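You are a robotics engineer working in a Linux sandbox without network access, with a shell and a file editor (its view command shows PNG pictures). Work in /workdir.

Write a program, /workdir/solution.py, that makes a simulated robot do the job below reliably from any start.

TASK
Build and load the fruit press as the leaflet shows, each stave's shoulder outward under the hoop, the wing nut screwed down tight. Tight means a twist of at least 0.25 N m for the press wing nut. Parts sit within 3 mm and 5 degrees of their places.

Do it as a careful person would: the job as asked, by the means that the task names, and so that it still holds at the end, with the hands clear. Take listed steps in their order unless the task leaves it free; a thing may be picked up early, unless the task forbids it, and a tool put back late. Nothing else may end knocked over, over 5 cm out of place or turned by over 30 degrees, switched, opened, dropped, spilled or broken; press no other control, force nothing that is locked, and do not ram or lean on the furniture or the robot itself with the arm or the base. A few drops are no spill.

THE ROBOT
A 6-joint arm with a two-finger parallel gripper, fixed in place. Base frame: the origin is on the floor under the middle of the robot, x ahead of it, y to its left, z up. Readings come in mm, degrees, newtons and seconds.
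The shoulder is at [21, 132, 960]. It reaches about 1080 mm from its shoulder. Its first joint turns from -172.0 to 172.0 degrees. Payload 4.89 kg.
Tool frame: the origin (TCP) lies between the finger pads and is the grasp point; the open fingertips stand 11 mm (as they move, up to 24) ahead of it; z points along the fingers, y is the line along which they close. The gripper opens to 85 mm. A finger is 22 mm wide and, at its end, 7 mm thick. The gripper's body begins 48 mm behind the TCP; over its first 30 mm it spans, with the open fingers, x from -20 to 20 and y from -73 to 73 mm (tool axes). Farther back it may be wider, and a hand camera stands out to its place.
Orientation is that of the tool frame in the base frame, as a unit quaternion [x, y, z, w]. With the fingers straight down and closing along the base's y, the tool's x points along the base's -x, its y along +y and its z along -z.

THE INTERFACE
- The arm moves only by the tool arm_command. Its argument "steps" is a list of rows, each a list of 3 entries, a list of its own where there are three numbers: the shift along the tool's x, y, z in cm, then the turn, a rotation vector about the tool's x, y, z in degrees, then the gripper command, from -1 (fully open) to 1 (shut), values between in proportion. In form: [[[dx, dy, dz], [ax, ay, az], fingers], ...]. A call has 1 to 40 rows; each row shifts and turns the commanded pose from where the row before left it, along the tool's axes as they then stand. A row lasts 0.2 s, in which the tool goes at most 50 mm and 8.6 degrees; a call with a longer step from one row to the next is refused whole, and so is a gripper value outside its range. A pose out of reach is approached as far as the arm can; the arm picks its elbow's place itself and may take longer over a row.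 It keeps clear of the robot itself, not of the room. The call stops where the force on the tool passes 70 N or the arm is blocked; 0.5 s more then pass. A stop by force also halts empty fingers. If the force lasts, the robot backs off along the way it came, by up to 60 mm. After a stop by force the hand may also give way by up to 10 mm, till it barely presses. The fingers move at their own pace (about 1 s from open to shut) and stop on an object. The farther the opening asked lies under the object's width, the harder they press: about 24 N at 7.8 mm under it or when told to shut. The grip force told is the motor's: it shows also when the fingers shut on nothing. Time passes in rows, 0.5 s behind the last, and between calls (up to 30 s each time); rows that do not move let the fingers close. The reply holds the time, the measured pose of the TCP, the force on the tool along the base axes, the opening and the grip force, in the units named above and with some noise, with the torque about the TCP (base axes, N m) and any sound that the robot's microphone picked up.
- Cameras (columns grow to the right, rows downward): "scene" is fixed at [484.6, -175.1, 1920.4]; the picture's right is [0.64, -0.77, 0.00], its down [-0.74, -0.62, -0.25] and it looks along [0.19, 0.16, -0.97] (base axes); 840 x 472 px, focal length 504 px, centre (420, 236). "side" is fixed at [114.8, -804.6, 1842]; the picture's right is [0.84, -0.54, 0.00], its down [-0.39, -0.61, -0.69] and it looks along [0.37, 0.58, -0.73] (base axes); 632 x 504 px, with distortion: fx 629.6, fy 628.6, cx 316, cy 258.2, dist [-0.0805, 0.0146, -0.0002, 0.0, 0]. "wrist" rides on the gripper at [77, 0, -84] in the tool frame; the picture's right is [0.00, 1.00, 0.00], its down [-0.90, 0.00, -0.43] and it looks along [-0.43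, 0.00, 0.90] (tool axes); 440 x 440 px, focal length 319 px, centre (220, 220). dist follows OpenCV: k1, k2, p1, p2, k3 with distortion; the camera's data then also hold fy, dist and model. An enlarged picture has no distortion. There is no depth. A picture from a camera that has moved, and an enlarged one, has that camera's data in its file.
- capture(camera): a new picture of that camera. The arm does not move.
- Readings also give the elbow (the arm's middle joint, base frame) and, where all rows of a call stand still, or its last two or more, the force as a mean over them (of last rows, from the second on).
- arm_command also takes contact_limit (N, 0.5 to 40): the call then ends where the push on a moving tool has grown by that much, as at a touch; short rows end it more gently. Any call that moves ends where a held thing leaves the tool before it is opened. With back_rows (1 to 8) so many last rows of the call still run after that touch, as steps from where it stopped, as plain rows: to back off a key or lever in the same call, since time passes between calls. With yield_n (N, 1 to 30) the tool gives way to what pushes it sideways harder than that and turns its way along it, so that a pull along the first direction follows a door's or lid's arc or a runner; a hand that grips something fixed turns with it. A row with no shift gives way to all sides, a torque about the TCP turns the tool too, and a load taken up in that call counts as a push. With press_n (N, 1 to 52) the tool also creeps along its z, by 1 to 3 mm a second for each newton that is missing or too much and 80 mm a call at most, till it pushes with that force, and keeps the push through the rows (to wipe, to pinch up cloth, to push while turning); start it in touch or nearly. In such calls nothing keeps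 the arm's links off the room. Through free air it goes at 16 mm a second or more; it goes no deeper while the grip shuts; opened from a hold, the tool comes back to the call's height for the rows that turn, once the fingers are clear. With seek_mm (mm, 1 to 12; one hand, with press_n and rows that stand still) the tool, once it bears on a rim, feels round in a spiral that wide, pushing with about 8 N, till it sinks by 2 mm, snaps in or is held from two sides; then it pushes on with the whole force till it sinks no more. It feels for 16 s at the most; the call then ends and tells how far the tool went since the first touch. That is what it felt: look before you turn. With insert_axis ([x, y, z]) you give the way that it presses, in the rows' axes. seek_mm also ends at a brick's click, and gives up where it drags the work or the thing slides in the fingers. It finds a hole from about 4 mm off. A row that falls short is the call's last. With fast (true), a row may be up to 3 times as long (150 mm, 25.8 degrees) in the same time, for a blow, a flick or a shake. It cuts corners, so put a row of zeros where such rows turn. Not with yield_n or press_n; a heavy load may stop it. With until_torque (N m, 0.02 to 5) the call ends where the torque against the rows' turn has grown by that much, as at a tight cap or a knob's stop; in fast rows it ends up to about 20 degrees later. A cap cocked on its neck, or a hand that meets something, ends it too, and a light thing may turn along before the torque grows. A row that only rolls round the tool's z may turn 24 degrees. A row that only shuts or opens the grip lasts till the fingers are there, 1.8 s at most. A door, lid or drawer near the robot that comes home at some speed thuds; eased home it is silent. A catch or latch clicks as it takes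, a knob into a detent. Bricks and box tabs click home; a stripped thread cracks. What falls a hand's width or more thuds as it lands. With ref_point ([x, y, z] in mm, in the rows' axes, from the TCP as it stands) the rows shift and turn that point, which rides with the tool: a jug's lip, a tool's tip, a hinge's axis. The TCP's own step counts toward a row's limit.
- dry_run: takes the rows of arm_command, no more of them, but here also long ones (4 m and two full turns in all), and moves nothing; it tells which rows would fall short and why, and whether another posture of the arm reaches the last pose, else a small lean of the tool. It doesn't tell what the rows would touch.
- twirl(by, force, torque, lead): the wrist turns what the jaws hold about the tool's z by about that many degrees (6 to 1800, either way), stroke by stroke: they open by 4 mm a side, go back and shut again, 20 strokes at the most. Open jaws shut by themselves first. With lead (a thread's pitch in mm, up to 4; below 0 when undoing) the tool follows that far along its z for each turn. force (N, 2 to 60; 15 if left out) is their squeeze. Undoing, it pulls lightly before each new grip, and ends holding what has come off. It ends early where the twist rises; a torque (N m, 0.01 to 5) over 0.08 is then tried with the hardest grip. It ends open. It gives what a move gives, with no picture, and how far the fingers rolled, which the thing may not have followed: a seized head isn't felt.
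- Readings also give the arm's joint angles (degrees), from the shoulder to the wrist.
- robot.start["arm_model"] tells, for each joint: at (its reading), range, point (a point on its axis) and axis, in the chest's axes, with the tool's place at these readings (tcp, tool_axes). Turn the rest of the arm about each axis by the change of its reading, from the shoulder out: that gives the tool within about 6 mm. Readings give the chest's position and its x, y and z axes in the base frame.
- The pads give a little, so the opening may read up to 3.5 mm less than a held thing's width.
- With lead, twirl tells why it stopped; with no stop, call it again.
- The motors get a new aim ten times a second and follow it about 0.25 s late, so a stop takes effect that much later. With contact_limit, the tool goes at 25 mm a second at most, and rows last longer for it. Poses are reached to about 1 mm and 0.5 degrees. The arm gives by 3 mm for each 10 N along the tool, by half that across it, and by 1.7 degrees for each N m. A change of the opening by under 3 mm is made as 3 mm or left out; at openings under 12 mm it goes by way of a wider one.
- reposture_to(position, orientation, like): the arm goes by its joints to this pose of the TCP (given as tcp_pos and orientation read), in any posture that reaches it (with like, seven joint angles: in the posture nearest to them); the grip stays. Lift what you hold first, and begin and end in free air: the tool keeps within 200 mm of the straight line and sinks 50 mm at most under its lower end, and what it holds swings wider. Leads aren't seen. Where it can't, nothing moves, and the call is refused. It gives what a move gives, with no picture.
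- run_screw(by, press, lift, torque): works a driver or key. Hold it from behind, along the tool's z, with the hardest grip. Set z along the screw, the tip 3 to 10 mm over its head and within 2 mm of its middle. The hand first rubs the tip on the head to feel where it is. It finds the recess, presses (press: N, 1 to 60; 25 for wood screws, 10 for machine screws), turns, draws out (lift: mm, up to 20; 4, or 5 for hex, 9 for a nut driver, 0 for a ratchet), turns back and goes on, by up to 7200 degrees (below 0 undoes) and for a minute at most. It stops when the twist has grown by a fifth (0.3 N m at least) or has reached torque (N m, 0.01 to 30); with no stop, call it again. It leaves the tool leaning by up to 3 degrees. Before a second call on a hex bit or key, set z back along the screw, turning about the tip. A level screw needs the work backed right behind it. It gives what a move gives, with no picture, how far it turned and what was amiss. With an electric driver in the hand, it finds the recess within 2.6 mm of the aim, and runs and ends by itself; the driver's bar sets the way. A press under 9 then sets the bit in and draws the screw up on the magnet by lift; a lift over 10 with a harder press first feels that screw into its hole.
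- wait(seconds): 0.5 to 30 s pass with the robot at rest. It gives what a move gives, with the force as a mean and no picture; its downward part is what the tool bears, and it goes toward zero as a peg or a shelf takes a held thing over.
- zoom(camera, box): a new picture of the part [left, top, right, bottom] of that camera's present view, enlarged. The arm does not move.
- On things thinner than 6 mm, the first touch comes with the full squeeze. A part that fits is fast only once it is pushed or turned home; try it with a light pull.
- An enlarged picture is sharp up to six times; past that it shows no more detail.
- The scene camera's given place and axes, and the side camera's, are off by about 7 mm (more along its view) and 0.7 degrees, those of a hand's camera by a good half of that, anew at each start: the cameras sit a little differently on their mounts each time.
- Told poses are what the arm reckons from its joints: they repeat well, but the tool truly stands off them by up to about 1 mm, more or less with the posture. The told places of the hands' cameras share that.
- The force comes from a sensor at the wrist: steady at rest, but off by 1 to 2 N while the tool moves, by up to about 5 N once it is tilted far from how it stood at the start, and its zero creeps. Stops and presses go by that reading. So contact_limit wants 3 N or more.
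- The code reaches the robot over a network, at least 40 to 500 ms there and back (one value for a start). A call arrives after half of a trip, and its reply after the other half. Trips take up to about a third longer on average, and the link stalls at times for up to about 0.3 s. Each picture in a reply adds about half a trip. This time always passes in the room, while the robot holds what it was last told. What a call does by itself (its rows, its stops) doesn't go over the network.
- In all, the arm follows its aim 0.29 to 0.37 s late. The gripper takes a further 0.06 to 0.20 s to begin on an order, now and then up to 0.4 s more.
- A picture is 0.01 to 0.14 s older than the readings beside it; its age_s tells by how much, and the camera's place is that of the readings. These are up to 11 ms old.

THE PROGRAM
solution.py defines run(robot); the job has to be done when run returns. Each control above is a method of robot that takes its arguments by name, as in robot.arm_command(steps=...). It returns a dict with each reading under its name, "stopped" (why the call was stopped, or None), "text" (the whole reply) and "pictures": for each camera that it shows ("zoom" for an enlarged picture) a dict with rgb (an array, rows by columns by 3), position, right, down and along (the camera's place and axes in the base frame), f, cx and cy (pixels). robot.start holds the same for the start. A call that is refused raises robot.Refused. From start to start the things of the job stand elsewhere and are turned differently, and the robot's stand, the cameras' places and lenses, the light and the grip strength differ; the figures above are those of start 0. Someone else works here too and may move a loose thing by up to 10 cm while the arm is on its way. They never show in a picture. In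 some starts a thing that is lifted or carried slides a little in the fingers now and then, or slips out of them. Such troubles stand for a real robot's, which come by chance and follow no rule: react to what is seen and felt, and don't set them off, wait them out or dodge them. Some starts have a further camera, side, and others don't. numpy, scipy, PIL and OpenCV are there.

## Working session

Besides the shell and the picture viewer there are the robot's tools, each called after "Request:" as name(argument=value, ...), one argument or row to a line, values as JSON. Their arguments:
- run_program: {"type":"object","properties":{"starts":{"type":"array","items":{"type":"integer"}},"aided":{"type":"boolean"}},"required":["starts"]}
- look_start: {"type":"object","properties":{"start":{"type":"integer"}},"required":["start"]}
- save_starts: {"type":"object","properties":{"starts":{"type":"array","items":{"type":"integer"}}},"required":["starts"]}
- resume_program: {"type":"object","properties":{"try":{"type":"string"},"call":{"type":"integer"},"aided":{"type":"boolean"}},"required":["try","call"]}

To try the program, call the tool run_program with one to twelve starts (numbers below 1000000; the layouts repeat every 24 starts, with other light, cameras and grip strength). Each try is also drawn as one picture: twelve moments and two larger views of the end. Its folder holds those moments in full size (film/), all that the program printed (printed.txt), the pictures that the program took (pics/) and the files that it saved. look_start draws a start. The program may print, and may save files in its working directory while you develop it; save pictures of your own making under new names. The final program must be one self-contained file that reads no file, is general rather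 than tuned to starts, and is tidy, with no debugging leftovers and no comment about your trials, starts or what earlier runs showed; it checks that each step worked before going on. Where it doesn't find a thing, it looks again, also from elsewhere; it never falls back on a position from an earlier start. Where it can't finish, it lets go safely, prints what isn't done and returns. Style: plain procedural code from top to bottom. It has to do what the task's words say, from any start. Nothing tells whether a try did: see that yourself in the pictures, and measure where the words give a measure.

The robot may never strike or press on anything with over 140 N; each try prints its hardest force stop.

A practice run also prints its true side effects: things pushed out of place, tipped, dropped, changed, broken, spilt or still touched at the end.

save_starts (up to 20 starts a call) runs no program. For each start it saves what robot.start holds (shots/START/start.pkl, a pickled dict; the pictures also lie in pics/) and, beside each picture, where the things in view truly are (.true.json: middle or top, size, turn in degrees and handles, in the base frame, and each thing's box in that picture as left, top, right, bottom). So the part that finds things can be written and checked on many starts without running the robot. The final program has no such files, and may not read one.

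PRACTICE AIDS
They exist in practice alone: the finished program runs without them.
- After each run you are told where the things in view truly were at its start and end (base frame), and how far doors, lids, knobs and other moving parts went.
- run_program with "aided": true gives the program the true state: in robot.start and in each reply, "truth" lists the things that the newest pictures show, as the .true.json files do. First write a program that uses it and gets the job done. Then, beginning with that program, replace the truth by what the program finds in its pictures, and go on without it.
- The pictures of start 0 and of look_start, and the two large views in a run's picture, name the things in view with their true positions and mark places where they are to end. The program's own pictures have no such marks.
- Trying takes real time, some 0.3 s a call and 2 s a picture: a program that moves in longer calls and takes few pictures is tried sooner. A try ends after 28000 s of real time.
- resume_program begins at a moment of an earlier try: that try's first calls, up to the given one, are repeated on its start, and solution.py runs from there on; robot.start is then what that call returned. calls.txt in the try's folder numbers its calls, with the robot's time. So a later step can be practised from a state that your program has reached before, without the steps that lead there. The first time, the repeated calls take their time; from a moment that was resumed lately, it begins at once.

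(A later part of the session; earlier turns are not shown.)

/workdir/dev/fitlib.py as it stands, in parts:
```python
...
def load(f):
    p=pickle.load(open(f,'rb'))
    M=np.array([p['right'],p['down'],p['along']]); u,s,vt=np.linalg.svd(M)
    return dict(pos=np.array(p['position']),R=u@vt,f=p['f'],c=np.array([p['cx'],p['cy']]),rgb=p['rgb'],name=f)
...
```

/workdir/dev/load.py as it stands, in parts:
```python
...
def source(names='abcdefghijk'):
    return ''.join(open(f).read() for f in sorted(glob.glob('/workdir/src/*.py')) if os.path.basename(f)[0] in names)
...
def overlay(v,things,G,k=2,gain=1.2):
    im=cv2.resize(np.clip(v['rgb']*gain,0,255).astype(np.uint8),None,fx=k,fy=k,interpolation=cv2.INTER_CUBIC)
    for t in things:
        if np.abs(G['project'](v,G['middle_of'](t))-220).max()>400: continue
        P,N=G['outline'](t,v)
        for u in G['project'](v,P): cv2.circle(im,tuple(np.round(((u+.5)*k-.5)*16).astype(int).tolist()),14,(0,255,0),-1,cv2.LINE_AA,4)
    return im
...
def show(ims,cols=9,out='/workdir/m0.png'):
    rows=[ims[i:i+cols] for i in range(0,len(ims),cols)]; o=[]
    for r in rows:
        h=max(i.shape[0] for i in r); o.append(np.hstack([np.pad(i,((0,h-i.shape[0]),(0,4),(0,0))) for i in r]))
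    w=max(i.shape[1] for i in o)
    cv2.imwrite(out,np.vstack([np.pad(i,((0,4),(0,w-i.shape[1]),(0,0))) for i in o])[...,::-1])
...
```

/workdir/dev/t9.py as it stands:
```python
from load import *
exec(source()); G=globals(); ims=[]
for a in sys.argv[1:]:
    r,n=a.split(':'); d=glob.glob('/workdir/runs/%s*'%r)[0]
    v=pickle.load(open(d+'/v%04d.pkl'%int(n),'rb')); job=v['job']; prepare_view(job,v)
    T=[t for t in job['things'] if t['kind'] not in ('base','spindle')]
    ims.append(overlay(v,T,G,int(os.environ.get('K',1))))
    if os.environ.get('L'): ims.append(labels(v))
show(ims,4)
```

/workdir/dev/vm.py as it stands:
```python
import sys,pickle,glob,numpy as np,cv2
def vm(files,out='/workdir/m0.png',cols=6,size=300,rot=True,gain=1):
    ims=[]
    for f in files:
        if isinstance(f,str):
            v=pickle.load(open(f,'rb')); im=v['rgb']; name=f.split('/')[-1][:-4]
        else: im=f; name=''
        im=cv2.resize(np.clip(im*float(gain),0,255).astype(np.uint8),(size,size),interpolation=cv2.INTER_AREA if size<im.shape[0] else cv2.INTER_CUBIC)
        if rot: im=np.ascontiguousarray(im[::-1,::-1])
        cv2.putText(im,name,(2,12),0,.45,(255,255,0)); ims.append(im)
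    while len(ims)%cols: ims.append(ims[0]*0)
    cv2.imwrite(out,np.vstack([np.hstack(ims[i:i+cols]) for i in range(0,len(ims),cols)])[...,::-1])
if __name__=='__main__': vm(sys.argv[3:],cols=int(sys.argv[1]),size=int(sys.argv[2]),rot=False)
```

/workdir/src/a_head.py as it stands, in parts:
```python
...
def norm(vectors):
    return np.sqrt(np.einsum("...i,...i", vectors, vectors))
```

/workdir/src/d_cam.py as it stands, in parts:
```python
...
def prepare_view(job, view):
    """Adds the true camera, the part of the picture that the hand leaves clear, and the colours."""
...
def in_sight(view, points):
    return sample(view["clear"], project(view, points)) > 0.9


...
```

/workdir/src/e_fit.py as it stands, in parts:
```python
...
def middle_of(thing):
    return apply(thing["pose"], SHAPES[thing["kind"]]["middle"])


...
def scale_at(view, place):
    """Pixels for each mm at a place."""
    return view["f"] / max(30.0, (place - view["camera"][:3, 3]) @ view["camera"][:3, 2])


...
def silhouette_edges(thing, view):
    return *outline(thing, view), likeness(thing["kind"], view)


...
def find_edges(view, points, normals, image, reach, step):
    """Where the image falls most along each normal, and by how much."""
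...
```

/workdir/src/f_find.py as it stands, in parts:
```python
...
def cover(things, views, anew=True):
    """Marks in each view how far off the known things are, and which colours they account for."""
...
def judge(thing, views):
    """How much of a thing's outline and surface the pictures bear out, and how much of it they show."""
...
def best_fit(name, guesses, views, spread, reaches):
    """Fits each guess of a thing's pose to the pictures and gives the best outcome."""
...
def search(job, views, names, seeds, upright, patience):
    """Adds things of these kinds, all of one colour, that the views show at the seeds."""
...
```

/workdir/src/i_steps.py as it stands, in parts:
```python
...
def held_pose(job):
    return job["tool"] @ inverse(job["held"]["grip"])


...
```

```bash
cd /workdir; tail -8 runs/046_start56/calls.log | cut -c1-200; ./lg 046_start56 . 200 | tail -8; for s in 55 56 57 58 59 60 61 63; do ./lf 046_start$s; done
```

```text
#453 arm_ {'steps': 40, 'press_n': 6, 'until_torque': 0.15} t1192.1 p[759.1, -95.8, 946.8] F[6.2, -0.8, 5.0] T[0.08, -0.14, 0.09] w36.0/31.4  
#454 arm_ {'steps': 18, 'press_n': 6, 'until_torque': 0.15} t1196.8 p[763.6, -98.1, 946.1] F[6.7, -1.8, 0.2] T[-0.17, -0.16, 0.06] w36.0/32.0  
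#455 arm_ {'steps': 10, 'contact_limit': 11} t1199.3 p[763.7, -98.1, 946.1] F[4.2, -2.5, -2.6] T[-0.16, -0.16, 0.06] w36.0/31.5 stopped in row 9: TOUCH 
#456 arm_ {'steps': 2} t1201.3 p[763.7, -98.1, 946.1] F[0.5, -0.2, 0.6] T[0.03, 0.05, 0.01] w46.5/0.1  
#457 arm_ {'steps': 40, 'contact_limit': 4} t1203.0 p[762.4, -97.3, 942.6] F[0.9, -0.2, 1.9] T[0.03, 0.05, 0.01] w46.9/0.4 stopped in row 3: TOUCH 
#458 arm_ {'steps': 2} t1204.5 p[762.4, -97.3, 942.6] F[0.9, 0.1, 1.2] T[0.01, 0.08, 0.02] w53.5/0.1  
#459 arm_ {'steps': 8} t1207.0 p[762.5, -98.1, 1042.2] F[0.2, -0.4, 0.2] T[0.06, 0.01, 0.0] w53.5/0.2  
#460 arm_ {'steps': 3} t1208.6 p[762.5, -99.2, 1122.7] F[0.7, -0.6, 0.3] T[0.09, 0.06, -0.02] w53.5/0.0  
#442 held wi [0. 0. -0.][-0. 0. -0.] w 36.0 err 
#444 lower False [0.5 -0.1 11.4]
#446 held wi [0. -0. 0.][0. 0. -0.] w 36.0 err 
#448 lower False [-0.7 0.3 12.2]
#450 held wi [-4.3 -0. -0.9][-0. 13.3 -0.] w 36.0 err SLID
#452 lower True [-0.4 -1.6 -0.8]
[946.1 0.06]#455 start_nut True
#460 END cpu 70
== 046_start55
#47 survey 11s  le73 ra81 bo96 bo88 pu95 pu93 st90 st83 st92 st96 st93 st88 st93 st83 st92 st94 bl92 bl83 bl91 bl92 bl52 wi91 ho61
#278 make_way 1s stave [930.1 384.5 740.5][-151.4 0. -0.] s0.96 True
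#493 tighten True 934.3 0.42
== 046_start56
#47 survey 11s  le73 ra77 pu93 bo89 bo90 pu89 st89 st95 st92 st91 st92 st88 st90 st96 st95 st94 bl91 bl86 bl90 bl88 wi53 ho55
#353 TAKE False block [624.2 -453.3 740.6][111.5 -0. 0.] s0.91
#436 lower False [0.5 0.5 12.6]
#440 lower False [-0.1 0.5 12.8]
#444 lower False [0.5 -0.1 11.4]
#448 lower False [-0.7 0.3 12.2]
#450 held wi [-4.3 -0. -0.9][-0. 13.3 -0.] w 36.0 err SLID
== 046_start57
#47 survey 11s  le78 ra82 pu93 pu87 bo93 bo88 st88 st89 st91 st85 st84 st91 st89 st83 st89 st93 bl87 bl85 bl90 bl86 wi90 ho63
#81 lower False [-0.2 0.5 17.7]
#85 lower False [0.3 0.2 17.7]
#89 lower False [-0.4 -0.2 17.8]
#93 lower False [0.2 0.2 17.9]
#97 lower False [0.6 0. 17.6]
#101 lower False [-0.3 0.5 17.6]
#109 put_aside pulp bundle [685. 181.4 742.][-0.1 0.1 0.3] s0.50
#266 held st [-0. -0. -3.][-0. -0. -0.] w 13.6 err SLID
#327 make_way 4s stave [714.7 88.2 746.5][-24.3 90. -6.6] s0.83 True
#356 make_way 2s stave [815.9 56.6 754.6][-104.7 0. -90.] s0.82 True
#376 make_way 1s stave [719.3 272.4 753.2][119.9 -0.3 -90.] s0.94 True
#413 make_way 0s stave [725.6 484.4 745.4][53.4 89.7 -154.] s0.92 True
#421 held st [-1. -0. -5.3][0. 0.6 -0.] w 30.0 err SLID
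#641 tighten True 935.1 0.42
== 046_start58
#47 survey 11s  le75 ra76 pu89 pu93 bo93 bo97 st89 st93 st93 st92 st93 st90 st91 st82 st93 st88 bl84 bl89 bl85 bl82 wi86 ho60
#270 make_way 1s stave [1003.4 394.2 739.6][155.8 0. -0.] s0.94 True
#302 make_way 1s stave [846.3 494.1 739.7][24.7 0. -0.] s0.96 True
#394 TAKE False block [657.5 -269.9 738.][-40.8 0.7 -0.1] s0.89
#544 tighten True 936.3 0.43
== 046_start59
#47 survey 10s  le76 ra78 bo92 pu93 pu95 bo93 st94 st88 st94 st92 st93 st86 st86 st82 st86 st91 bl95 bl87 bl86 bl88 wi90 ho56
#254 lower False [0.2 0.4 15.]
#258 lower False [0.1 0.6 14.9]
#262 lower False [-0.4 0.6 17.4]
#266 lower False [0.1 0.4 17.4]
#270 lower False [-1.2 0.7 17.2]
#274 lower False [-0.1 0.1 14.5]
#283 put_aside stave [729.4 -186.2 739.7][0.3 0.3 -0.2] s0.50
#537 tighten True 934.7 0.42
== 046_start60
#47 survey 11s  le75 ra83 bo89 bo88 pu81 pu93 st84 st79 st88 st84 st85 st73 st83 st84 st88 st84 bl94 bl89 bl87 bl84 bl53 wi92 ho66
#107 CHECK False board [1. 1.5 -0.5][0.6 0.6 0.1] s0.74
#515 tighten True 936.7 0.53
== 046_start61
#47 survey 11s  le63 ra85 bo92 pu96 pu91 bo94 st88 st91 st61 st93 st88 st93 st90 st94 st90 st84 bl92 bl89 bl82 bl90 wi88 ho67
#67 CHECK False pulp bundle [0.4 1.6 -0.4][0.5 0.8 -0.] s0.95
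#85 CHECK False pulp bundle [2.1 0.1 -0.4][-0.4 1. 0.1] s0.93
#103 CHECK False pulp bundle [1.7 -0.6 -0.6][-0.5 1.2 0.2] s0.94
#161 CHECK False board [-1. -4. -1.2][-5.4 -0.6 0.4] s0.84
#323 held st [0. 0. -3.5][-0. 0. -0.] w 9.9 err SLID
#559 tighten True 937.6 0.44
== 046_start63
#47 survey 10s  le86 ra74 pu94 pu90 bo90 bo88 st89 st93 st96 st91 st85 st91 st81 st88 st92 st93 bl90 bl87 bl90 bl89 bl52 wi87 ho60
#99 make_way 1s board [722.6 271.6 741.3][-90.3 0. 0.] s0.96 True
#138 make_way 1s board [728. 340.7 741.3][-83.6 0. 0.] s0.96 True
#532 tighten True 939.3 0.46
```

```bash
cd /workdir; ./lg 046_start56 'wi|calib' 220; sed -n '425,452p' runs/046_start56/calls.log | cut -c1-170; cd dev; python t9.py 046_start56:425 046_start56:427 046_start56:429 046_start56:434 046_start56:438 046_start56:442 046_start56:446 046_start56:450 2>&1 | tail -3; ls ../runs/046_start56/v04[2-5]*
```

```text
#23 calibrate True base [760.1 -101.1 740.6][-0. -0. 0.] s0.55 [-0.9 2.6 9.1 -0.1 0.3 0.4] frame -0.1
#47 survey 11s  ba54 sp0 le73 ra77 pu93 bo89 bo90 pu89 st89 st95 st92 st91 st92 st88 st90 st96 st95 st94 bl91 bl86 bl90 bl88 wi53 ho55
#164 inspect 1s [776. -256.] [162, 164] st91 wi50 bl94 
#326 inspect 1s [663. -362.] [324, 326] bl91 bl74 wi60 
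#422 inspect 1s [661. -230.] [416, 418, 420, 422] wi75 
#426 inspect 0s [667. -225.] [424, 426] wi86 
#431 TAKE True wing nut [666.8 -225.1 740.6][43.2 -0. -0.] s0.87 grip [0. 0. 34.1][180. 0. 180.] w36 o58 c2.7 -> 0 w 36.0
#434 held wi [-0. -0. 0.][0. 0. -0.] w 36.0 err 
#438 held wi [0. 0. -0.][-0. 0. -0.] w 36.0 err 
#442 held wi [0. 0. -0.][-0. 0. -0.] w 36.0 err 
#446 held wi [0. -0. 0.][0. 0. -0.] w 36.0 err 
#450 held wi [-4.3 -0. -0.9][-0. 13.3 -0.] w 36.0 err SLID
#425 arm_ {'steps': 17} t1137.8 p[629.6, -245.3, 935.0] F[0.7, 0.3, 0.2] T[-0.04, 0.1, 0.01] w84.7/0.0  
#426 capt {'camera': 'wrist'} tNone pNone FNone TNone wNone/None  
#427 arm_ {'steps': 8} t1141.2 p[667.7, -223.5, 854.5] F[0.3, 0.2, 1.2] T[-0.05, 0.02, 0.02] w57.7/0.0  
#428 capt {'camera': 'wrist'} tNone pNone FNone TNone wNone/None  
#429 arm_ {'steps': 5} t1143.6 p[667.4, -223.8, 809.5] F[0.5, -0.4, 0.9] T[0.05, 0.07, 0.03] w57.7/0.1  
#430 arm_ {'steps': 8, 'contact_limit': 5} t1146.1 p[667.8, -224.0, 774.4] F[0.9, -0.6, 1.1] T[0.06, 0.11, 0.04] w57.7/0.0  
#431 arm_ {'steps': 2} t1148.7 p[667.7, -223.8, 774.5] F[0.6, -0.3, 1.1] T[0.12, 0.16, 0.03] w36.0/31.4  
#432 arm_ {'steps': 24} t1154.9 p[737.3, -126.9, 974.3] F[0.4, -0.6, -3.2] T[0.07, 0.04, 0.01] w36.0/31.1  
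#433 arm_ {'steps': 6, 'contact_limit': 6.0} t1157.7 p[760.3, -99.4, 964.7] F[0.7, 0.0, -2.9] T[-0.02, 0.08, 0.03] w36.0/31.4  
#434 zoom {'camera': 'wrist', 'box': [14, 28, 426, 440]} tNone pNone FNone TNone wNone/None  
#435 arm_ {'steps': 2, 'contact_limit': 6.0} t1159.5 p[760.6, -99.2, 961.7] F[0.6, -0.2, -2.7] T[0.0, 0.08, 0.03] w36.0/30.9  
#436 arm_ {'steps': 17, 'contact_limit': 6.0} t1161.2 p[759.4, -99.1, 960.1] F[0.9, 0.0, -2.2] T[0.04, 0.1, 0.03] w36.0/31.9 stopped in row 5: TOUCH 
#437 arm_ {'steps': 3} t1162.7 p[760.4, -99.2, 964.7] F[1.1, -0.2, -3.1] T[0.03, 0.14, 0.0] w36.0/32.2  
#438 zoom {'camera': 'wrist', 'box': [14, 28, 426, 440]} tNone pNone FNone TNone wNone/None  
#439 arm_ {'steps': 2, 'contact_limit': 6.0} t1164.5 p[759.7, -99.9, 961.7] F[0.9, 0.1, -2.7] T[0.0, 0.1, 0.01] w36.0/31.9  
#440 arm_ {'steps': 17, 'contact_limit': 6.0} t1166.3 p[759.7, -99.8, 960.3] F[0.6, -0.4, -1.4] T[0.13, 0.08, 0.01] w36.0/31.1 stopped in row 5: TOUCH 
#441 arm_ {'steps': 3} t1167.8 p[761.0, -98.9, 965.5] F[0.8, -0.2, -2.8] T[0.02, 0.11, 0.02] w36.0/31.9  
#442 zoom {'camera': 'wrist', 'box': [14, 28, 426, 440]} tNone pNone FNone TNone wNone/None  
#443 arm_ {'steps': 2, 'contact_limit': 6.0} t1169.6 p[758.8, -98.3, 962.3] F[1.0, -0.1, -2.7] T[0.02, 0.12, 0.01] w36.0/31.1  
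#444 arm_ {'steps': 17, 'contact_limit': 6.0} t1171.5 p[759.3, -97.1, 958.9] F[0.8, 0.1, -1.7] T[0.01, 0.09, 0.04] w36.0/31.3 stopped in row 5: TOUCH 
#445 arm_ {'steps': 3} t1173.0 p[759.9, -99.2, 964.5] F[-0.1, -0.2, -2.9] T[0.02, -0.03, 0.01] w36.0/31.4  
#446 zoom {'camera': 'wrist', 'box': [14, 28, 426, 440]} tNone pNone FNone TNone wNone/None  
#447 arm_ {'steps': 2, 'contact_limit': 6.0} t1174.8 p[761.3, -100.9, 961.3] F[1.0, 0.4, -2.6] T[-0.05, 0.14, 0.03] w36.0/31.0  
#448 arm_ {'steps': 16, 'contact_limit': 6.0} t1176.5 p[760.7, -102.1, 959.7] F[1.1, -0.5, -3.3] T[0.08, 0.13, 0.04] w36.0/31.6 stopped in row 4: TOUCH 
#449 arm_ {'steps': 3} t1178.1 p[760.3, -99.2, 965.0] F[0.9, 0.0, -2.9] T[0.0, 0.11, 0.0] w36.0/31.6  
#450 zoom {'camera': 'wrist', 'box': [14, 28, 426, 440]} tNone pNone FNone TNone wNone/None  
#451 arm_ {'steps': 3, 'contact_limit': 6.0} t1180.1 p[759.4, -104.0, 962.8] F[0.9, 0.1, -3.0] T[-0.06, 0.11, 0.04] w36.0/32.1  
#452 arm_ {'steps': 17, 'contact_limit': 6.0} t1183.2 p[761.2, -103.3, 947.8] F[4.7, -0.1, -1.7] T[-0.04, 0.07, 0.03] w36.0/31.8 stopped in row 11: TOUCH 
    v=pickle.load(open(d+'/v%04d.pkl'%int(n),'rb')); job=v['job']; prepare_view(job,v)
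                  ~~~~^^^^^^^^^^^^^^^^^^^^^^^^^^^^
FileNotFoundError: [Errno 2] No such file or directory: '/workdir/runs/046_start56/v0425.pkl'
../runs/046_start56/v0420.pkl
../runs/046_start56/v0422.pkl
../runs/046_start56/v0424.pkl
../runs/046_start56/v0426.pkl
../runs/046_start56/v0428.pkl
../runs/046_start56/v0434.pkl
../runs/046_start56/v0438.pkl
../runs/046_start56/v0442.pkl
../runs/046_start56/v0446.pkl
../runs/046_start56/v0450.pkl
```

```bash
cd /workdir/dev; python t9.py 046_start56:162 046_start56:422 046_start56:426 046_start56:428 046_start56:434 046_start56:442 046_start56:446 046_start56:450 2>&1 | tail -3
```

```text
(no output)
```

View /workdir/m0.png

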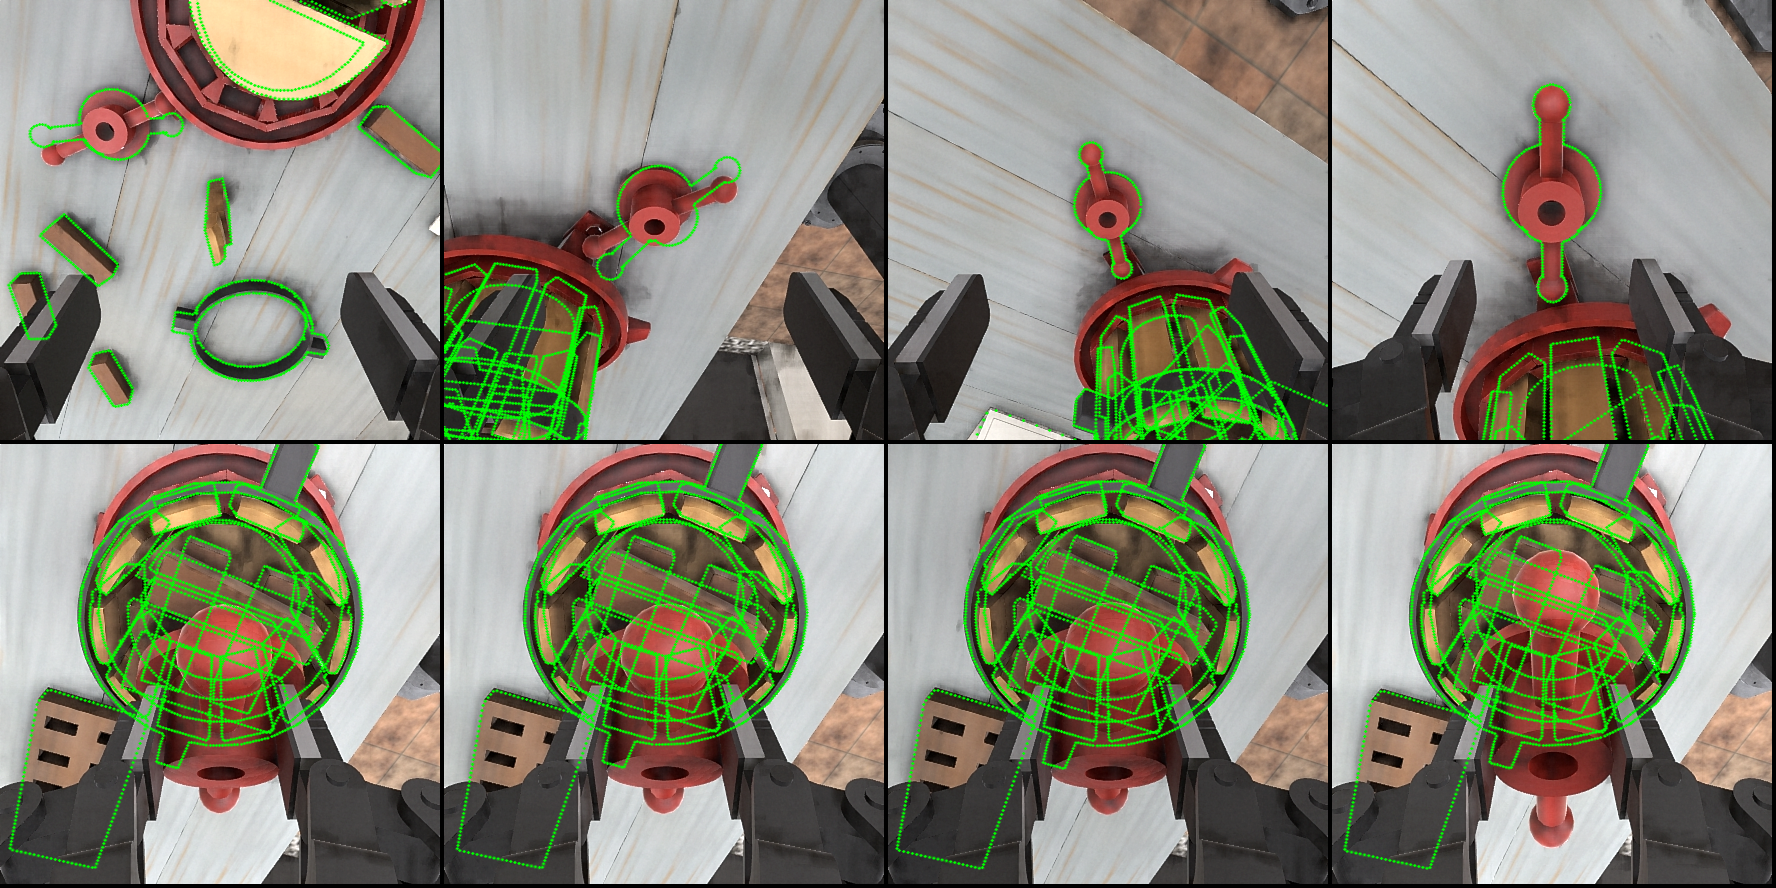

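```bash
cd /workdir; for s in 55 57 58 59 60 61 63; do ./lg 046_start$s 'TAKE.*wing|held wi' 130; ./lg 046_start$s 'lower' | tail -1; done; n=$(./lg 046_start55 'held wi' | cut -d' ' -f1 | tr -d '#'); sed -n "$((n-3)),$((n+6))p" runs/046_start55/calls.log | cut -c1-170; cd dev; cat > t19.py <<'EOF'
from load import *
exec(source()); G=globals(); ims=[]
for a in sys.argv[1:]:
    r,n=a.split(':'); d=glob.glob('/workdir/runs/%s*'%r)[0]
    v=pickle.load(open(d+'/v%04d.pkl'%int(n),'rb')); job=v['job']; prepare_view(job,v)
    T=[{'kind':job['held']['kind'],'pose':held_pose(job)}]
    ims.append(overlay(v,T,G,int(os.environ.get('K',1))))
show(ims,4)
EOF
python t19.py 046_start55:$n 046_start56:434 046_start56:446 046_start56:450
```

```text
#425 TAKE True wing nut [605.1 -215.8 740.5][115.6 0. -0.] s0.92 grip [0. 0. 34.1][180. 0. 180.] w36 o58 c2.7 -> 0 w 35.9
#428 held wi [0. -0. -0.][-0. 0. -0.] w 35.9 err 
#430 lower True [0.3 -0.2 0.1]
#560 TAKE True wing nut [709.7 -211. 739.8][4.1 0. -0.] s0.89 grip [0. -0. 34.1][-180. 0. -180.] w36 o58 c2.9 -> 0 w 36.0
#563 held wi [0. 0. 0.][-0. 0. 0.] w 36.0 err 
#565 lower True [0.5 0.3 0.2]
#463 TAKE True wing nut [649.8 -142.3 739.6][-154.7 -0. 0.] s0.92 grip [0. 0. 34.1][-0. 0. 180.] w36 o58 c3.0 -> 0 w 36.0
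#466 held wi [0. -0. 0.][-0. 0. 0.] w 36.0 err 
#468 lower True [-0.3 -0.3 -0.]
#456 TAKE True wing nut [618.5 -226.6 740.1][-125.1 -0. 0.] s0.90 grip [0. 0. 34.1][-0. 0. 180.] w36 o58 c3.1 -> 0 w 36.0
#459 held wi [0. 0. 0.][0. 0. -0.] w 36.0 err 
#461 lower True [0.2 0.2 0.2]
#433 TAKE True wing nut [677.5 -305.1 741.3][22.3 0. -0.] s0.91 grip [0. 0. 34.1][-180. 0. -180.] w36 o58 c3.8 -> 0 w 36.0
#436 held wi [0. 0. 0.][0. 0. 0.] w 36.0 err 
#438 lower True [0.2 0.7 -0.]
#480 TAKE True wing nut [555.1 -226.7 739.6][-131.8 0. 0.] s0.90 grip [0. 0. 34.1][-0. 0. 180.] w36 o58 c2.7 -> 0 w 36.0
#483 held wi [0. -0. 0.][0. 0. -0.] w 36.0 err 
#485 lower True [0.3 -0.2 0.1]
#449 TAKE True wing nut [668.5 -112.6 741.2][74.7 0. -0.] s0.90 grip [-0. 0. 34.1][180. 0. 180.] w36 o58 c2.9 -> 0 w 36.0
#452 held wi [-0. 0. -0.][0. 0. 0.] w 36.0 err 
#454 lower True [-0. 0.2 0.6]
#425 arm_ {'steps': 2} t1040.9 p[605.8, -215.8, 775.1] F[-1.2, 0.6, -0.3] T[0.0, -0.14, 0.01] w35.9/23.0  
#426 arm_ {'steps': 23} t1046.7 p[683.2, -73.1, 975.2] F[-0.2, 0.0, -3.9] T[-0.02, -0.04, 0.0] w35.9/23.2  
#427 arm_ {'steps': 6, 'contact_limit': 6.0} t1049.3 p[710.9, -50.3, 965.9] F[-1.0, 0.1, -4.4] T[-0.03, -0.12, 0.0] w35.9/23.1  
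#428 zoom {'camera': 'wrist', 'box': [15, 30, 425, 440]} tNone pNone FNone TNone wNone/None  
#429 arm_ {'steps': 2, 'contact_limit': 6.0} t1050.7 p[710.2, -51.2, 962.6] F[-0.2, 0.3, -4.0] T[-0.05, -0.03, 0.01] w35.9/23.4  
#430 arm_ {'steps': 17, 'contact_limit': 6.0} t1053.4 p[710.2, -50.1, 948.2] F[-0.6, 0.8, -3.1] T[-0.15, -0.07, -0.01] w35.9/22.6 stopped in row 10: TOUCH 
#431 arm_ {'steps': 40, 'press_n': 6, 'until_torque': 0.15} t1062.1 p[710.1, -50.4, 947.3] F[-0.4, 0.1, 2.2] T[-0.01, -0.08, 0.06] w35.9/22.8  
#432 arm_ {'steps': 17, 'press_n': 6, 'until_torque': 0.15} t1066.2 p[710.0, -50.4, 946.9] F[-0.6, 0.8, 1.9] T[-0.13, -0.08, 0.06] w35.9/23.0  
#433 arm_ {'steps': 10, 'contact_limit': 11} t1068.5 p[710.0, -50.4, 947.2] F[-2.2, 0.5, -4.4] T[-0.06, -0.01, 0.03] w35.9/22.2 stopped in row 8: TOUCH 
#434 arm_ {'steps': 2} t1069.8 p[710.0, -50.4, 947.3] F[-0.4, 0.6, -1.1] T[-0.11, -0.06, 0.02] w45.5/0.1  
```

View /workdir/m0.png

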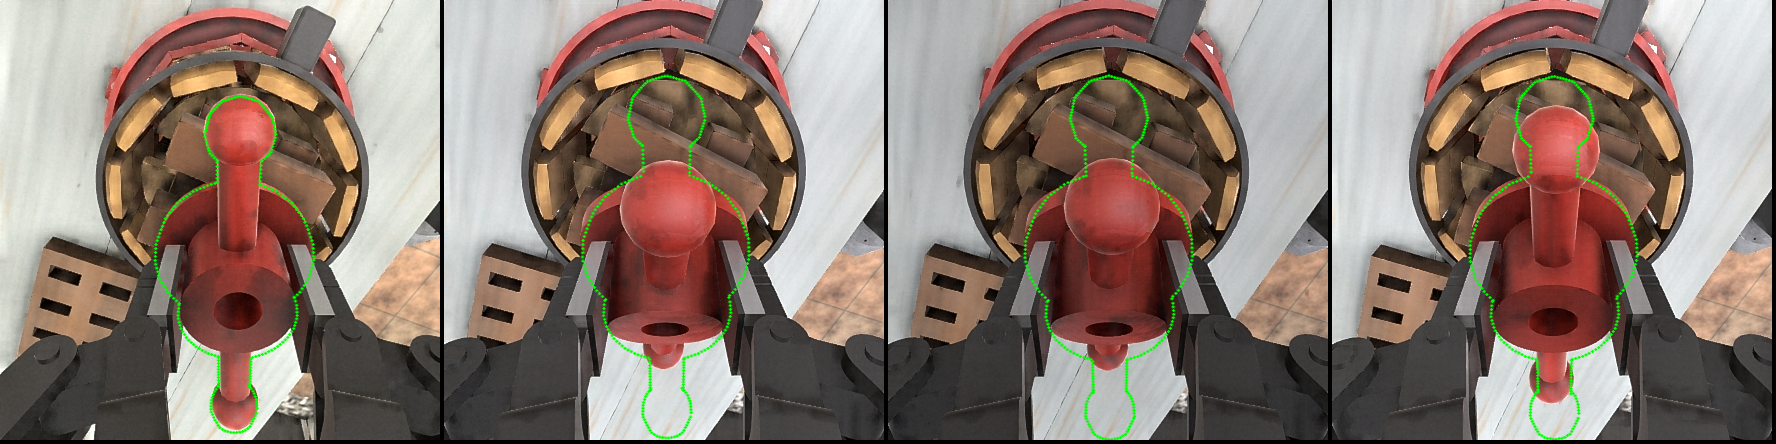

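```bash
cd /workdir; ./lg 046_start57 . 210 | sed -n '3,32p'; ./lg 046_start59 . 210 | grep -A22 -B3 '^#25[0-2]' | head -30; cd dev; python t19.py 046_start57:79 046_start57:99 046_start59:252 046_start59:272
```

```text
#51 inspect 0s [629. 90.] [49, 51] pu92 pu94 st88 st93 
#56 TAKE True pulp bundle [628.4 89.7 739.9][-7.2 0. -0.] s0.93 grip [-0.3 -25. 67.3][90. -15. 180.] w40 o62 c5.6 -> 0 w 40.0
#58 carry True 0.8s [786. -20. 877.]
#59 held pu [0. -0. 0.][0. 0. -0.] w 40.0 err 
#61 lower True [-0.4 -0.9 -0.2]
#67 CHECK True pulp bundle [0. -0.7 0.1][-0.6 0.6 0.3] s0.93
#71 inspect 0s [621. 190.] [69, 71] pu81 bo93 st84 
#76 TAKE True pulp bundle [621. 190. 739.9][-85. 0. -0.] s0.82 grip [-0.3 25. 67.3][-90. -15. -180.] w40 o62 c6.8 -> 1 w 36.8
#78 carry True 0.5s [785. -79. 877.]
#79 held pu [0. 0. 0.][0. 0. -0.] w 36.8 err 
#81 lower False [-0.2 0.5 17.7]
#83 held pu [0. -0. 0.][0. 0. -0.] w 36.4 err 
#85 lower False [0.3 0.2 17.7]
#87 held pu [0. 0. 0.][-0. 0. 0.] w 36.4 err 
#89 lower False [-0.4 -0.2 17.8]
#91 held pu [-0. -0. -0.][-0. 0. 0.] w 36.4 err 
#93 lower False [0.2 0.2 17.9]
#95 held pu [0. -0. -0.][0. 0. 0.] w 36.4 err 
#97 lower False [0.6 0. 17.6]
#99 held pu [0. -0. -0.][-0. 0. -0.] w 36.4 err 
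#101 lower False [-0.3 0.5 17.6]
#104 carry True 0.6s [684. 206. 819.]
#105 held pu [0. 0. 0.][0. 0. 0.] w 36.4 err 
#107 lower True [-0. 0.7 2.2]
#109 put_aside pulp bundle [685. 181.4 742.][-0.1 0.1 0.3] s0.50
#113 inspect 1s [685. 181.] [111, 113] pu90 bo81 st93 
#118 TAKE True pulp bundle [687.5 239.3 739.][0.5 1.4 -1.5] s0.90 grip [-0.3 25. 67.3][-90. -15. 180.] w40 o62 c7.2 -> 1 w 39.6
#120 carry True 0.5s [786. -79. 877.]
#121 held pu [0. 0. -0.][0. 0. 0.] w 39.6 err 
#123 lower True [-0.2 0.3 -0.6]
#237 lower True [0.7 -0.1 -0.1]
#243 inspect 0s [960. 393.] [241, 243] st95 
#248 TAKE True stave [959.9 393.2 740.1][-175.5 -0. 0.] s0.96 grip [4.4 0. 101.][-0. 30. 180.] w30 o52 c11.8 -> 7 w 30.3
#251 carry True 1.6s [760. -99. 912.]
#252 held st [0. -0. -0.][0. 0. -0.] w 30.3 err 
#254 lower False [0.2 0.4 15.]
#256 held st [-0. -0. 0.][0. 0. 0.] w 30.3 err 
#258 lower False [0.1 0.6 14.9]
#260 held st [-0. -0. -0.][-0. 0. 0.] w 30.3 err 
#262 lower False [-0.4 0.6 17.4]
#264 held st [-0. 0. -0.][0. 0. 0.] w 30.3 err 
#266 lower False [0.1 0.4 17.4]
#268 held st [0. 0. -0.][-0. 0. -0.] w 30.3 err 
#270 lower False [-1.2 0.7 17.2]
#272 held st [-0. -0. 0.][0. 0. -0.] w 30.3 err 
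#274 lower False [-0.1 0.1 14.5]
#278 carry True 2.4s [735. -186. 854.]
#279 held st [0. 0. 0.][0. 0. 0.] w 30.3 err 
#281 lower True [-0.3 -0.5 -0.4]
#283 put_aside stave [729.4 -186.2 739.7][0.3 0.3 -0.2] s0.50
#287 inspect 1s [730. -186.] [285, 287] st91 wi91 ho72 
#292 TAKE True stave [728.9 -187.4 740.1][2.9 0. -0.] s0.92 grip [-1.8 0. 105.5][90. 0. 180.] w10 o32 c3.2 -> 8 w 9.9
#294 carry True 1.0s [814. -76. 915.]
#295 held st [-0. 0. 0.][0. 0. 0.] w 9.9 err 
#297 lower True [0.1 0.2 0.2]
#303 inspect 0s [659. 477.] [301, 303] st95 st88 
#308 TAKE True stave [659.4 477. 740.1][114.9 0. 0.] s0.95 grip [-1.8 0. 105.5][90. 0. 180.] w10 o32 c5.4 -> 7 w 9.9
```

View /workdir/m0.png

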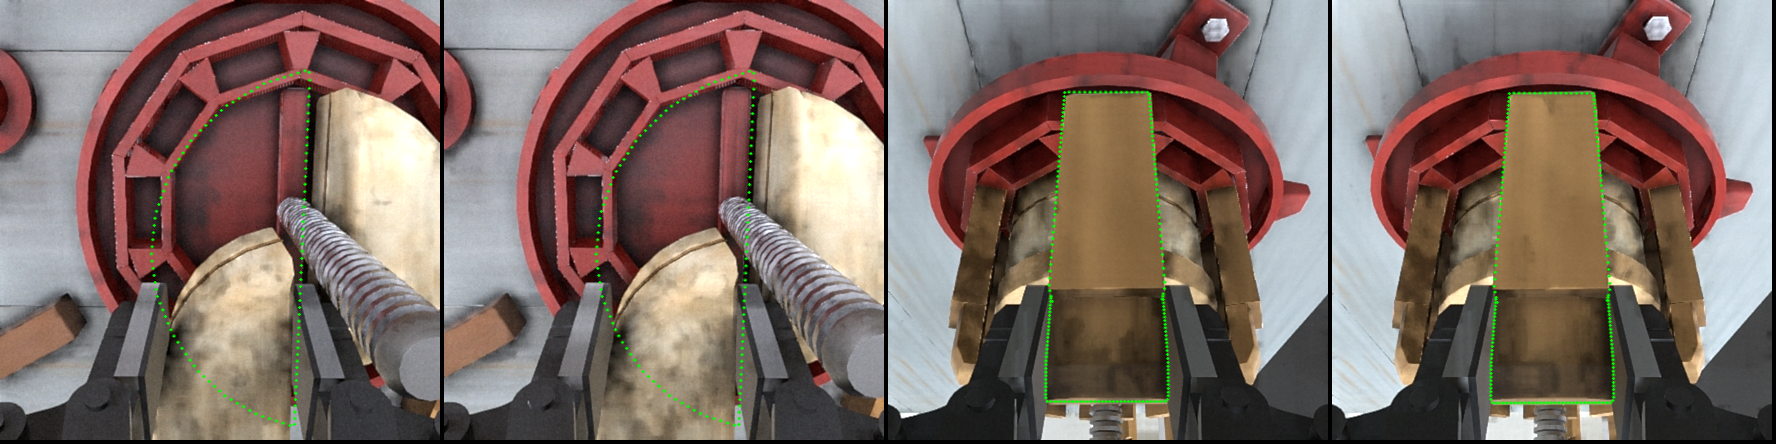

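```bash
cd /workdir; sed -n '68,78p' runs/046_start57/calls.log | cut -c1-170; cd dev; python t9.py 046_start57:69 046_start57:71 046_start57:73 046_start57:111; cat > t20.py <<'EOF'
# last-look scores, and in-hand match of the start pose, over logged runs
from load import *
exec(source()); G=globals(); import re
for d in sorted(glob.glob('/workdir/runs/%s*'%sys.argv[1])):
    out=[]
    for line in open(d+'/log.txt'):
        m=re.search(r'#(\d+) t\d+ TAKE (\w+) ([a-z ]+) \[([^\]]*)\]',line)
        if not m: continue
        n=int(m[1]); f=max(x for x in glob.glob(d+'/v*.pkl') if int(x[-8:-4])<=n)
        v=pickle.load(open(f,'rb')); job=v['job']; prepare_view(job,v); p=np.array(m[4].split(),float)
        t=min((t for t in job['things'] if t['kind']==m[3]),key=lambda t:norm(t['pose'][:3,3]-p))
        cover([o for o in job['things'] if o is not t],[v])
        g=best_fit(t['kind'],[t['pose']],[v],(2,2,.1,.1,.1,3),(3,2,1))
        r=g['score']/t['score']
        if r<0.8 or g['sights']<0.4: out.append('%s#%d %s %.2f v%.2f'%(m[3][:2],n,m[2][0],r,g['sights']))
    print(d[-11:],'; '.join(out))
EOF
python t20.py 046; python t20.py 037
```

```text
#68 arm_ {'steps': 17} t141.2 p[582.4, 212.3, 939.8] F[0.1, 0.4, 0.1] T[-0.03, -0.01, 0.01] w85.2/0.0  
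#69 capt {'camera': 'wrist'} tNone pNone FNone TNone wNone/None  
#70 arm_ {'steps': 17} t145.5 p[603.9, 149.4, 939.9] F[0.0, 0.5, -0.2] T[-0.06, 0.04, 0.01] w85.2/0.0  
#71 capt {'camera': 'wrist'} tNone pNone FNone TNone wNone/None  
#72 arm_ {'steps': 16} t150.1 p[645.0, 191.9, 887.0] F[-0.4, 0.9, 0.4] T[-0.11, -0.06, 0.04] w62.4/0.0  
#73 capt {'camera': 'wrist'} tNone pNone FNone TNone wNone/None  
#74 arm_ {'steps': 5} t151.9 p[645.5, 192.0, 841.9] F[0.0, 0.8, 0.1] T[-0.09, 0.01, 0.03] w62.4/0.1  
#75 arm_ {'steps': 8, 'contact_limit': 5} t154.2 p[646.1, 191.4, 806.5] F[0.1, 0.7, 0.4] T[-0.08, -0.02, 0.05] w62.4/0.0  
#76 arm_ {'steps': 2} t155.9 p[645.9, 192.1, 807.2] F[0.2, 0.5, 0.3] T[-0.05, 0.05, 0.02] w36.8/26.7  
#77 arm_ {'steps': 28} t162.8 p[761.9, -51.5, 1007.0] F[0.2, 0.4, -1.4] T[-0.04, 0.06, 0.04] w36.8/26.8  
#78 arm_ {'steps': 18, 'contact_limit': 6.0} t170.1 p[784.6, -79.0, 877.4] F[0.2, 0.6, -1.2] T[-0.07, 0.07, 0.02] w36.8/26.5  
046_start55 ho#323 T 0.78 v0.37
046_start56 ho#307 T 0.70 v0.32
046_start57 ho#459 T 0.84 v0.38
046_start58 
046_start59 ho#350 T 0.85 v0.35
046_start60 
046_start61 pu#94 T 0.80 v0.91; pu#112 T 0.78 v0.91
046_start63 ho#348 T 0.85 v0.38
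037_start49 ho#344 T 0.81 v0.36
037_start50 st#359 T 0.70 v1.00; ho#440 T 0.89 v0.38
037_start51 st#454 T 0.72 v1.00; st#490 T 0.71 v1.00; ho#531 T 0.79 v0.37
037_start52 
037_start53 pu#115 F 0.02 v1.00
037_start54 
```

View /workdir/m0.png

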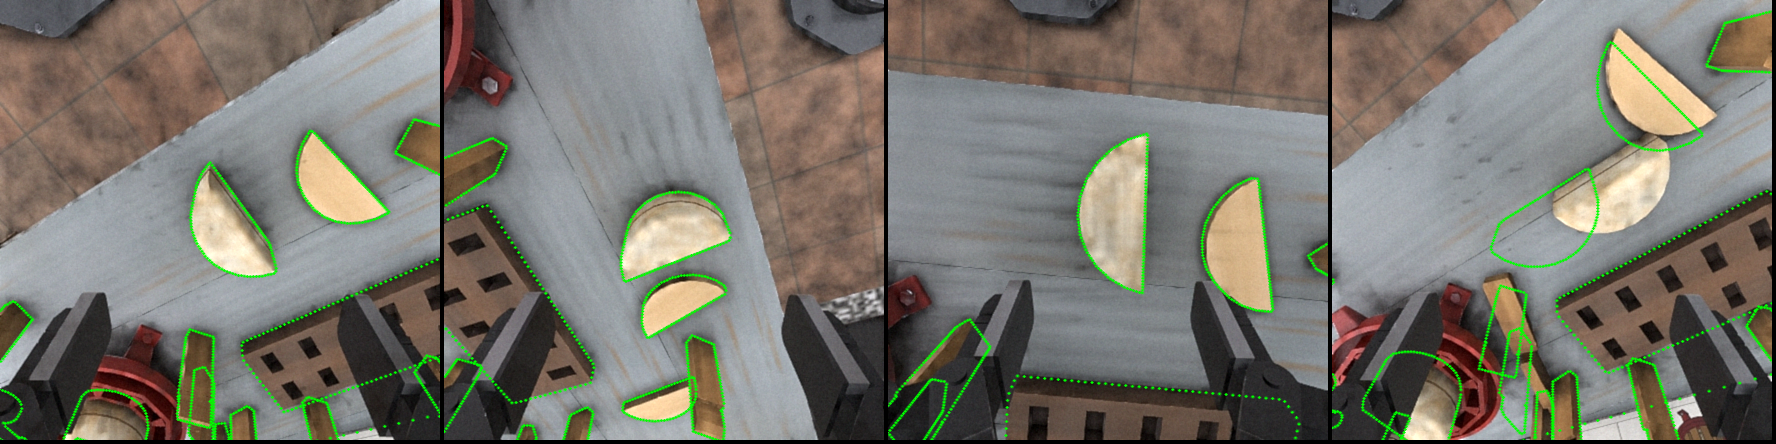

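```bash
cd /workdir/dev; cat > t21.py <<'EOF'
# in-hand judge over logged runs
from load import *
exec(source()); G=globals(); import re, collections
R=collections.defaultdict(list)
for d in sorted(sum((glob.glob('/workdir/runs/%s*'%a) for a in sys.argv[1:]),[])):
    for line in open(d+'/log.txt'):
        m=re.search(r'#(\d+) t\d+ +held (\w\w) (.*)',line)
        if not m: continue
        v=pickle.load(open(d+'/v%04d.pkl'%int(m[1]),'rb')); job=v['job']; prepare_view(job,v)
        t={'kind':job['held']['kind'],'pose':held_pose(job)}; cover([],[v]); judge(t,[v])
        points, normals, image = silhouette_edges(t, v); sc=scale_at(v,middle_of(t))
        ends = (abs(normals[:, 1]) > 0.4) & in_sight(v, points)
        f=find_edges(v,points[ends],normals[ends],image,3*sc,max(2,.6*sc))[1]
        R[m[2]].append((round(float(np.mean(np.minimum(f/.15,1))),2),round(t['score'],2),round(t['fill'],2),d[-2:]+'#'+m[1]+('S' if 'SLID' in m[3] else '')))
for k,r in R.items():
    r.sort(); print(k,len(r),'median',np.median([x[:3] for x in r],axis=0)); print('   ','; '.join('%.2f %.2f %.2f %s'%x for x in r[:13]))
    r.sort(key=lambda x:x[2]); print('  f ','; '.join('%.2f %.2f %.2f %s'%x for x in r[:9]))
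EOF
python t21.py 046 037
```

```text
pu 51 median [0.98 0.53 0.87]
    0.15 0.19 0.86 51#80S; 0.24 0.02 0.44 57#105; 0.48 0.09 0.47 57#79; 0.49 0.09 0.45 57#83; 0.55 0.11 0.46 57#87; 0.57 0.09 0.46 57#95; 0.57 0.12 0.45 57#91; 0.58 0.15 0.45 57#99; 0.71 0.31 0.80 51#106; 0.71 0.35 0.94 50#59; 0.83 0.48 0.85 51#88; 0.86 0.57 0.94 56#79; 0.88 0.51 0.85 51#100
  f  0.24 0.02 0.44 57#105; 0.49 0.09 0.45 57#83; 0.57 0.12 0.45 57#91; 0.58 0.15 0.45 57#99; 0.55 0.11 0.46 57#87; 0.57 0.09 0.46 57#95; 0.48 0.09 0.47 57#79; 0.98 0.68 0.65 54#59; 1.00 0.89 0.71 55#59
bo 30 median [0.98 0.6  0.83]
    0.71 0.36 0.78 51#243S; 0.90 0.48 0.83 63#162; 0.94 0.38 0.84 60#138; 0.96 0.39 0.84 57#141; 0.96 0.41 0.79 59#99; 0.96 0.43 0.75 61#153; 0.96 0.44 0.77 58#99; 0.96 0.63 0.84 51#204; 0.96 0.67 0.85 54#119; 0.96 0.79 0.83 60#99; 0.97 0.39 0.81 56#120; 0.97 0.41 0.79 52#100; 0.97 0.51 0.78 57#161
  f  0.96 0.43 0.75 61#153; 0.98 0.33 0.75 58#120; 0.98 0.86 0.76 63#126; 0.96 0.44 0.77 58#99; 0.99 0.68 0.77 50#113; 1.00 0.75 0.77 55#120; 0.71 0.36 0.78 51#243S; 0.97 0.51 0.78 57#161; 0.96 0.41 0.79 59#99
st 155 median [1.   0.87 0.97]
    0.17 0.32 0.98 51#457S; 0.17 0.36 0.94 50#415S; 0.21 0.61 0.96 51#493S; 0.43 0.30 0.91 50#341S; 0.63 0.51 0.96 56#252; 0.65 0.86 0.96 57#385; 0.73 0.28 0.90 57#421S; 0.73 0.60 0.96 51#510S; 0.76 0.66 0.96 61#323S; 0.77 0.41 0.96 50#419S; 0.83 0.55 0.95 49#268; 0.84 0.59 0.96 49#256; 0.85 0.93 0.98 57#315
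  f  1.00 0.44 0.82 52#253; 1.00 0.61 0.84 63#214; 1.00 0.79 0.87 58#278; 0.97 0.43 0.88 49#306S; 0.73 0.28 0.90 57#421S; 0.43 0.30 0.91 50#341S; 1.00 0.21 0.93 57#266S; 1.00 0.88 0.93 54#283; 0.17 0.36 0.94 50#415S
ho 13 median [0.98 0.64 0.67]
    0.87 0.56 0.51 57#462; 0.88 0.68 0.56 56#310; 0.96 0.23 0.86 52#309; 0.96 0.56 0.86 58#351; 0.97 0.92 0.77 59#353; 0.98 0.64 0.64 60#330; 0.98 0.69 0.52 55#326; 0.99 0.56 0.64 50#443; 0.99 0.64 0.63 51#535; 0.99 0.84 0.67 49#347; 0.99 0.95 0.76 63#351; 1.00 0.41 0.89 61#381; 1.00 0.45 0.86 54#324
  f  0.87 0.56 0.51 57#462; 0.98 0.69 0.52 55#326; 0.88 0.68 0.56 56#310; 0.99 0.64 0.63 51#535; 0.98 0.64 0.64 60#330; 0.99 0.56 0.64 50#443; 0.99 0.84 0.67 49#347; 0.99 0.95 0.76 63#351; 0.97 0.92 0.77 59#353
bl 52 median [1.   0.65 0.97]
    0.85 0.71 0.96 63#432; 0.86 0.61 0.97 57#543; 0.90 0.72 0.92 60#395; 0.95 0.61 0.82 55#366; 0.96 0.58 0.97 57#522; 0.96 0.61 0.96 50#504; 0.96 0.82 0.96 63#411; 0.97 0.53 0.97 59#418; 0.97 0.55 0.95 61#442; 0.97 0.58 0.97 56#386; 0.97 0.63 0.97 54#408; 0.97 0.65 0.97 54#388; 0.97 0.66 0.96 52#385
  f  0.99 0.63 0.75 60#370; 0.95 0.61 0.82 55#366; 0.99 0.65 0.86 56#365; 0.90 0.72 0.92 60#395; 0.98 0.48 0.93 51#615; 0.99 0.49 0.93 58#446; 1.00 0.57 0.93 59#397; 1.00 0.59 0.93 52#365; 1.00 0.66 0.93 60#416
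wi 18 median [0.98 0.53 0.97]
    0.34 0.10 0.75 56#446; 0.37 0.10 0.75 56#442; 0.38 0.12 0.75 56#438; 0.39 0.12 0.75 56#434; 0.51 0.18 0.91 56#450S; 0.87 0.45 0.97 51#635; 0.94 0.51 0.98 52#425; 0.96 0.54 0.98 49#474; 0.98 0.49 0.98 57#563; 0.99 0.58 0.98 63#452; 0.99 0.78 0.94 54#139; 1.00 0.44 0.95 54#428; 1.00 0.54 0.97 50#567
  f  0.34 0.10 0.75 56#446; 0.37 0.10 0.75 56#442; 0.38 0.12 0.75 56#438; 0.39 0.12 0.75 56#434; 0.51 0.18 0.91 56#450S; 0.99 0.78 0.94 54#139; 1.00 0.44 0.95 54#428; 1.00 0.59 0.96 59#459; 0.87 0.45 0.97 51#635
```

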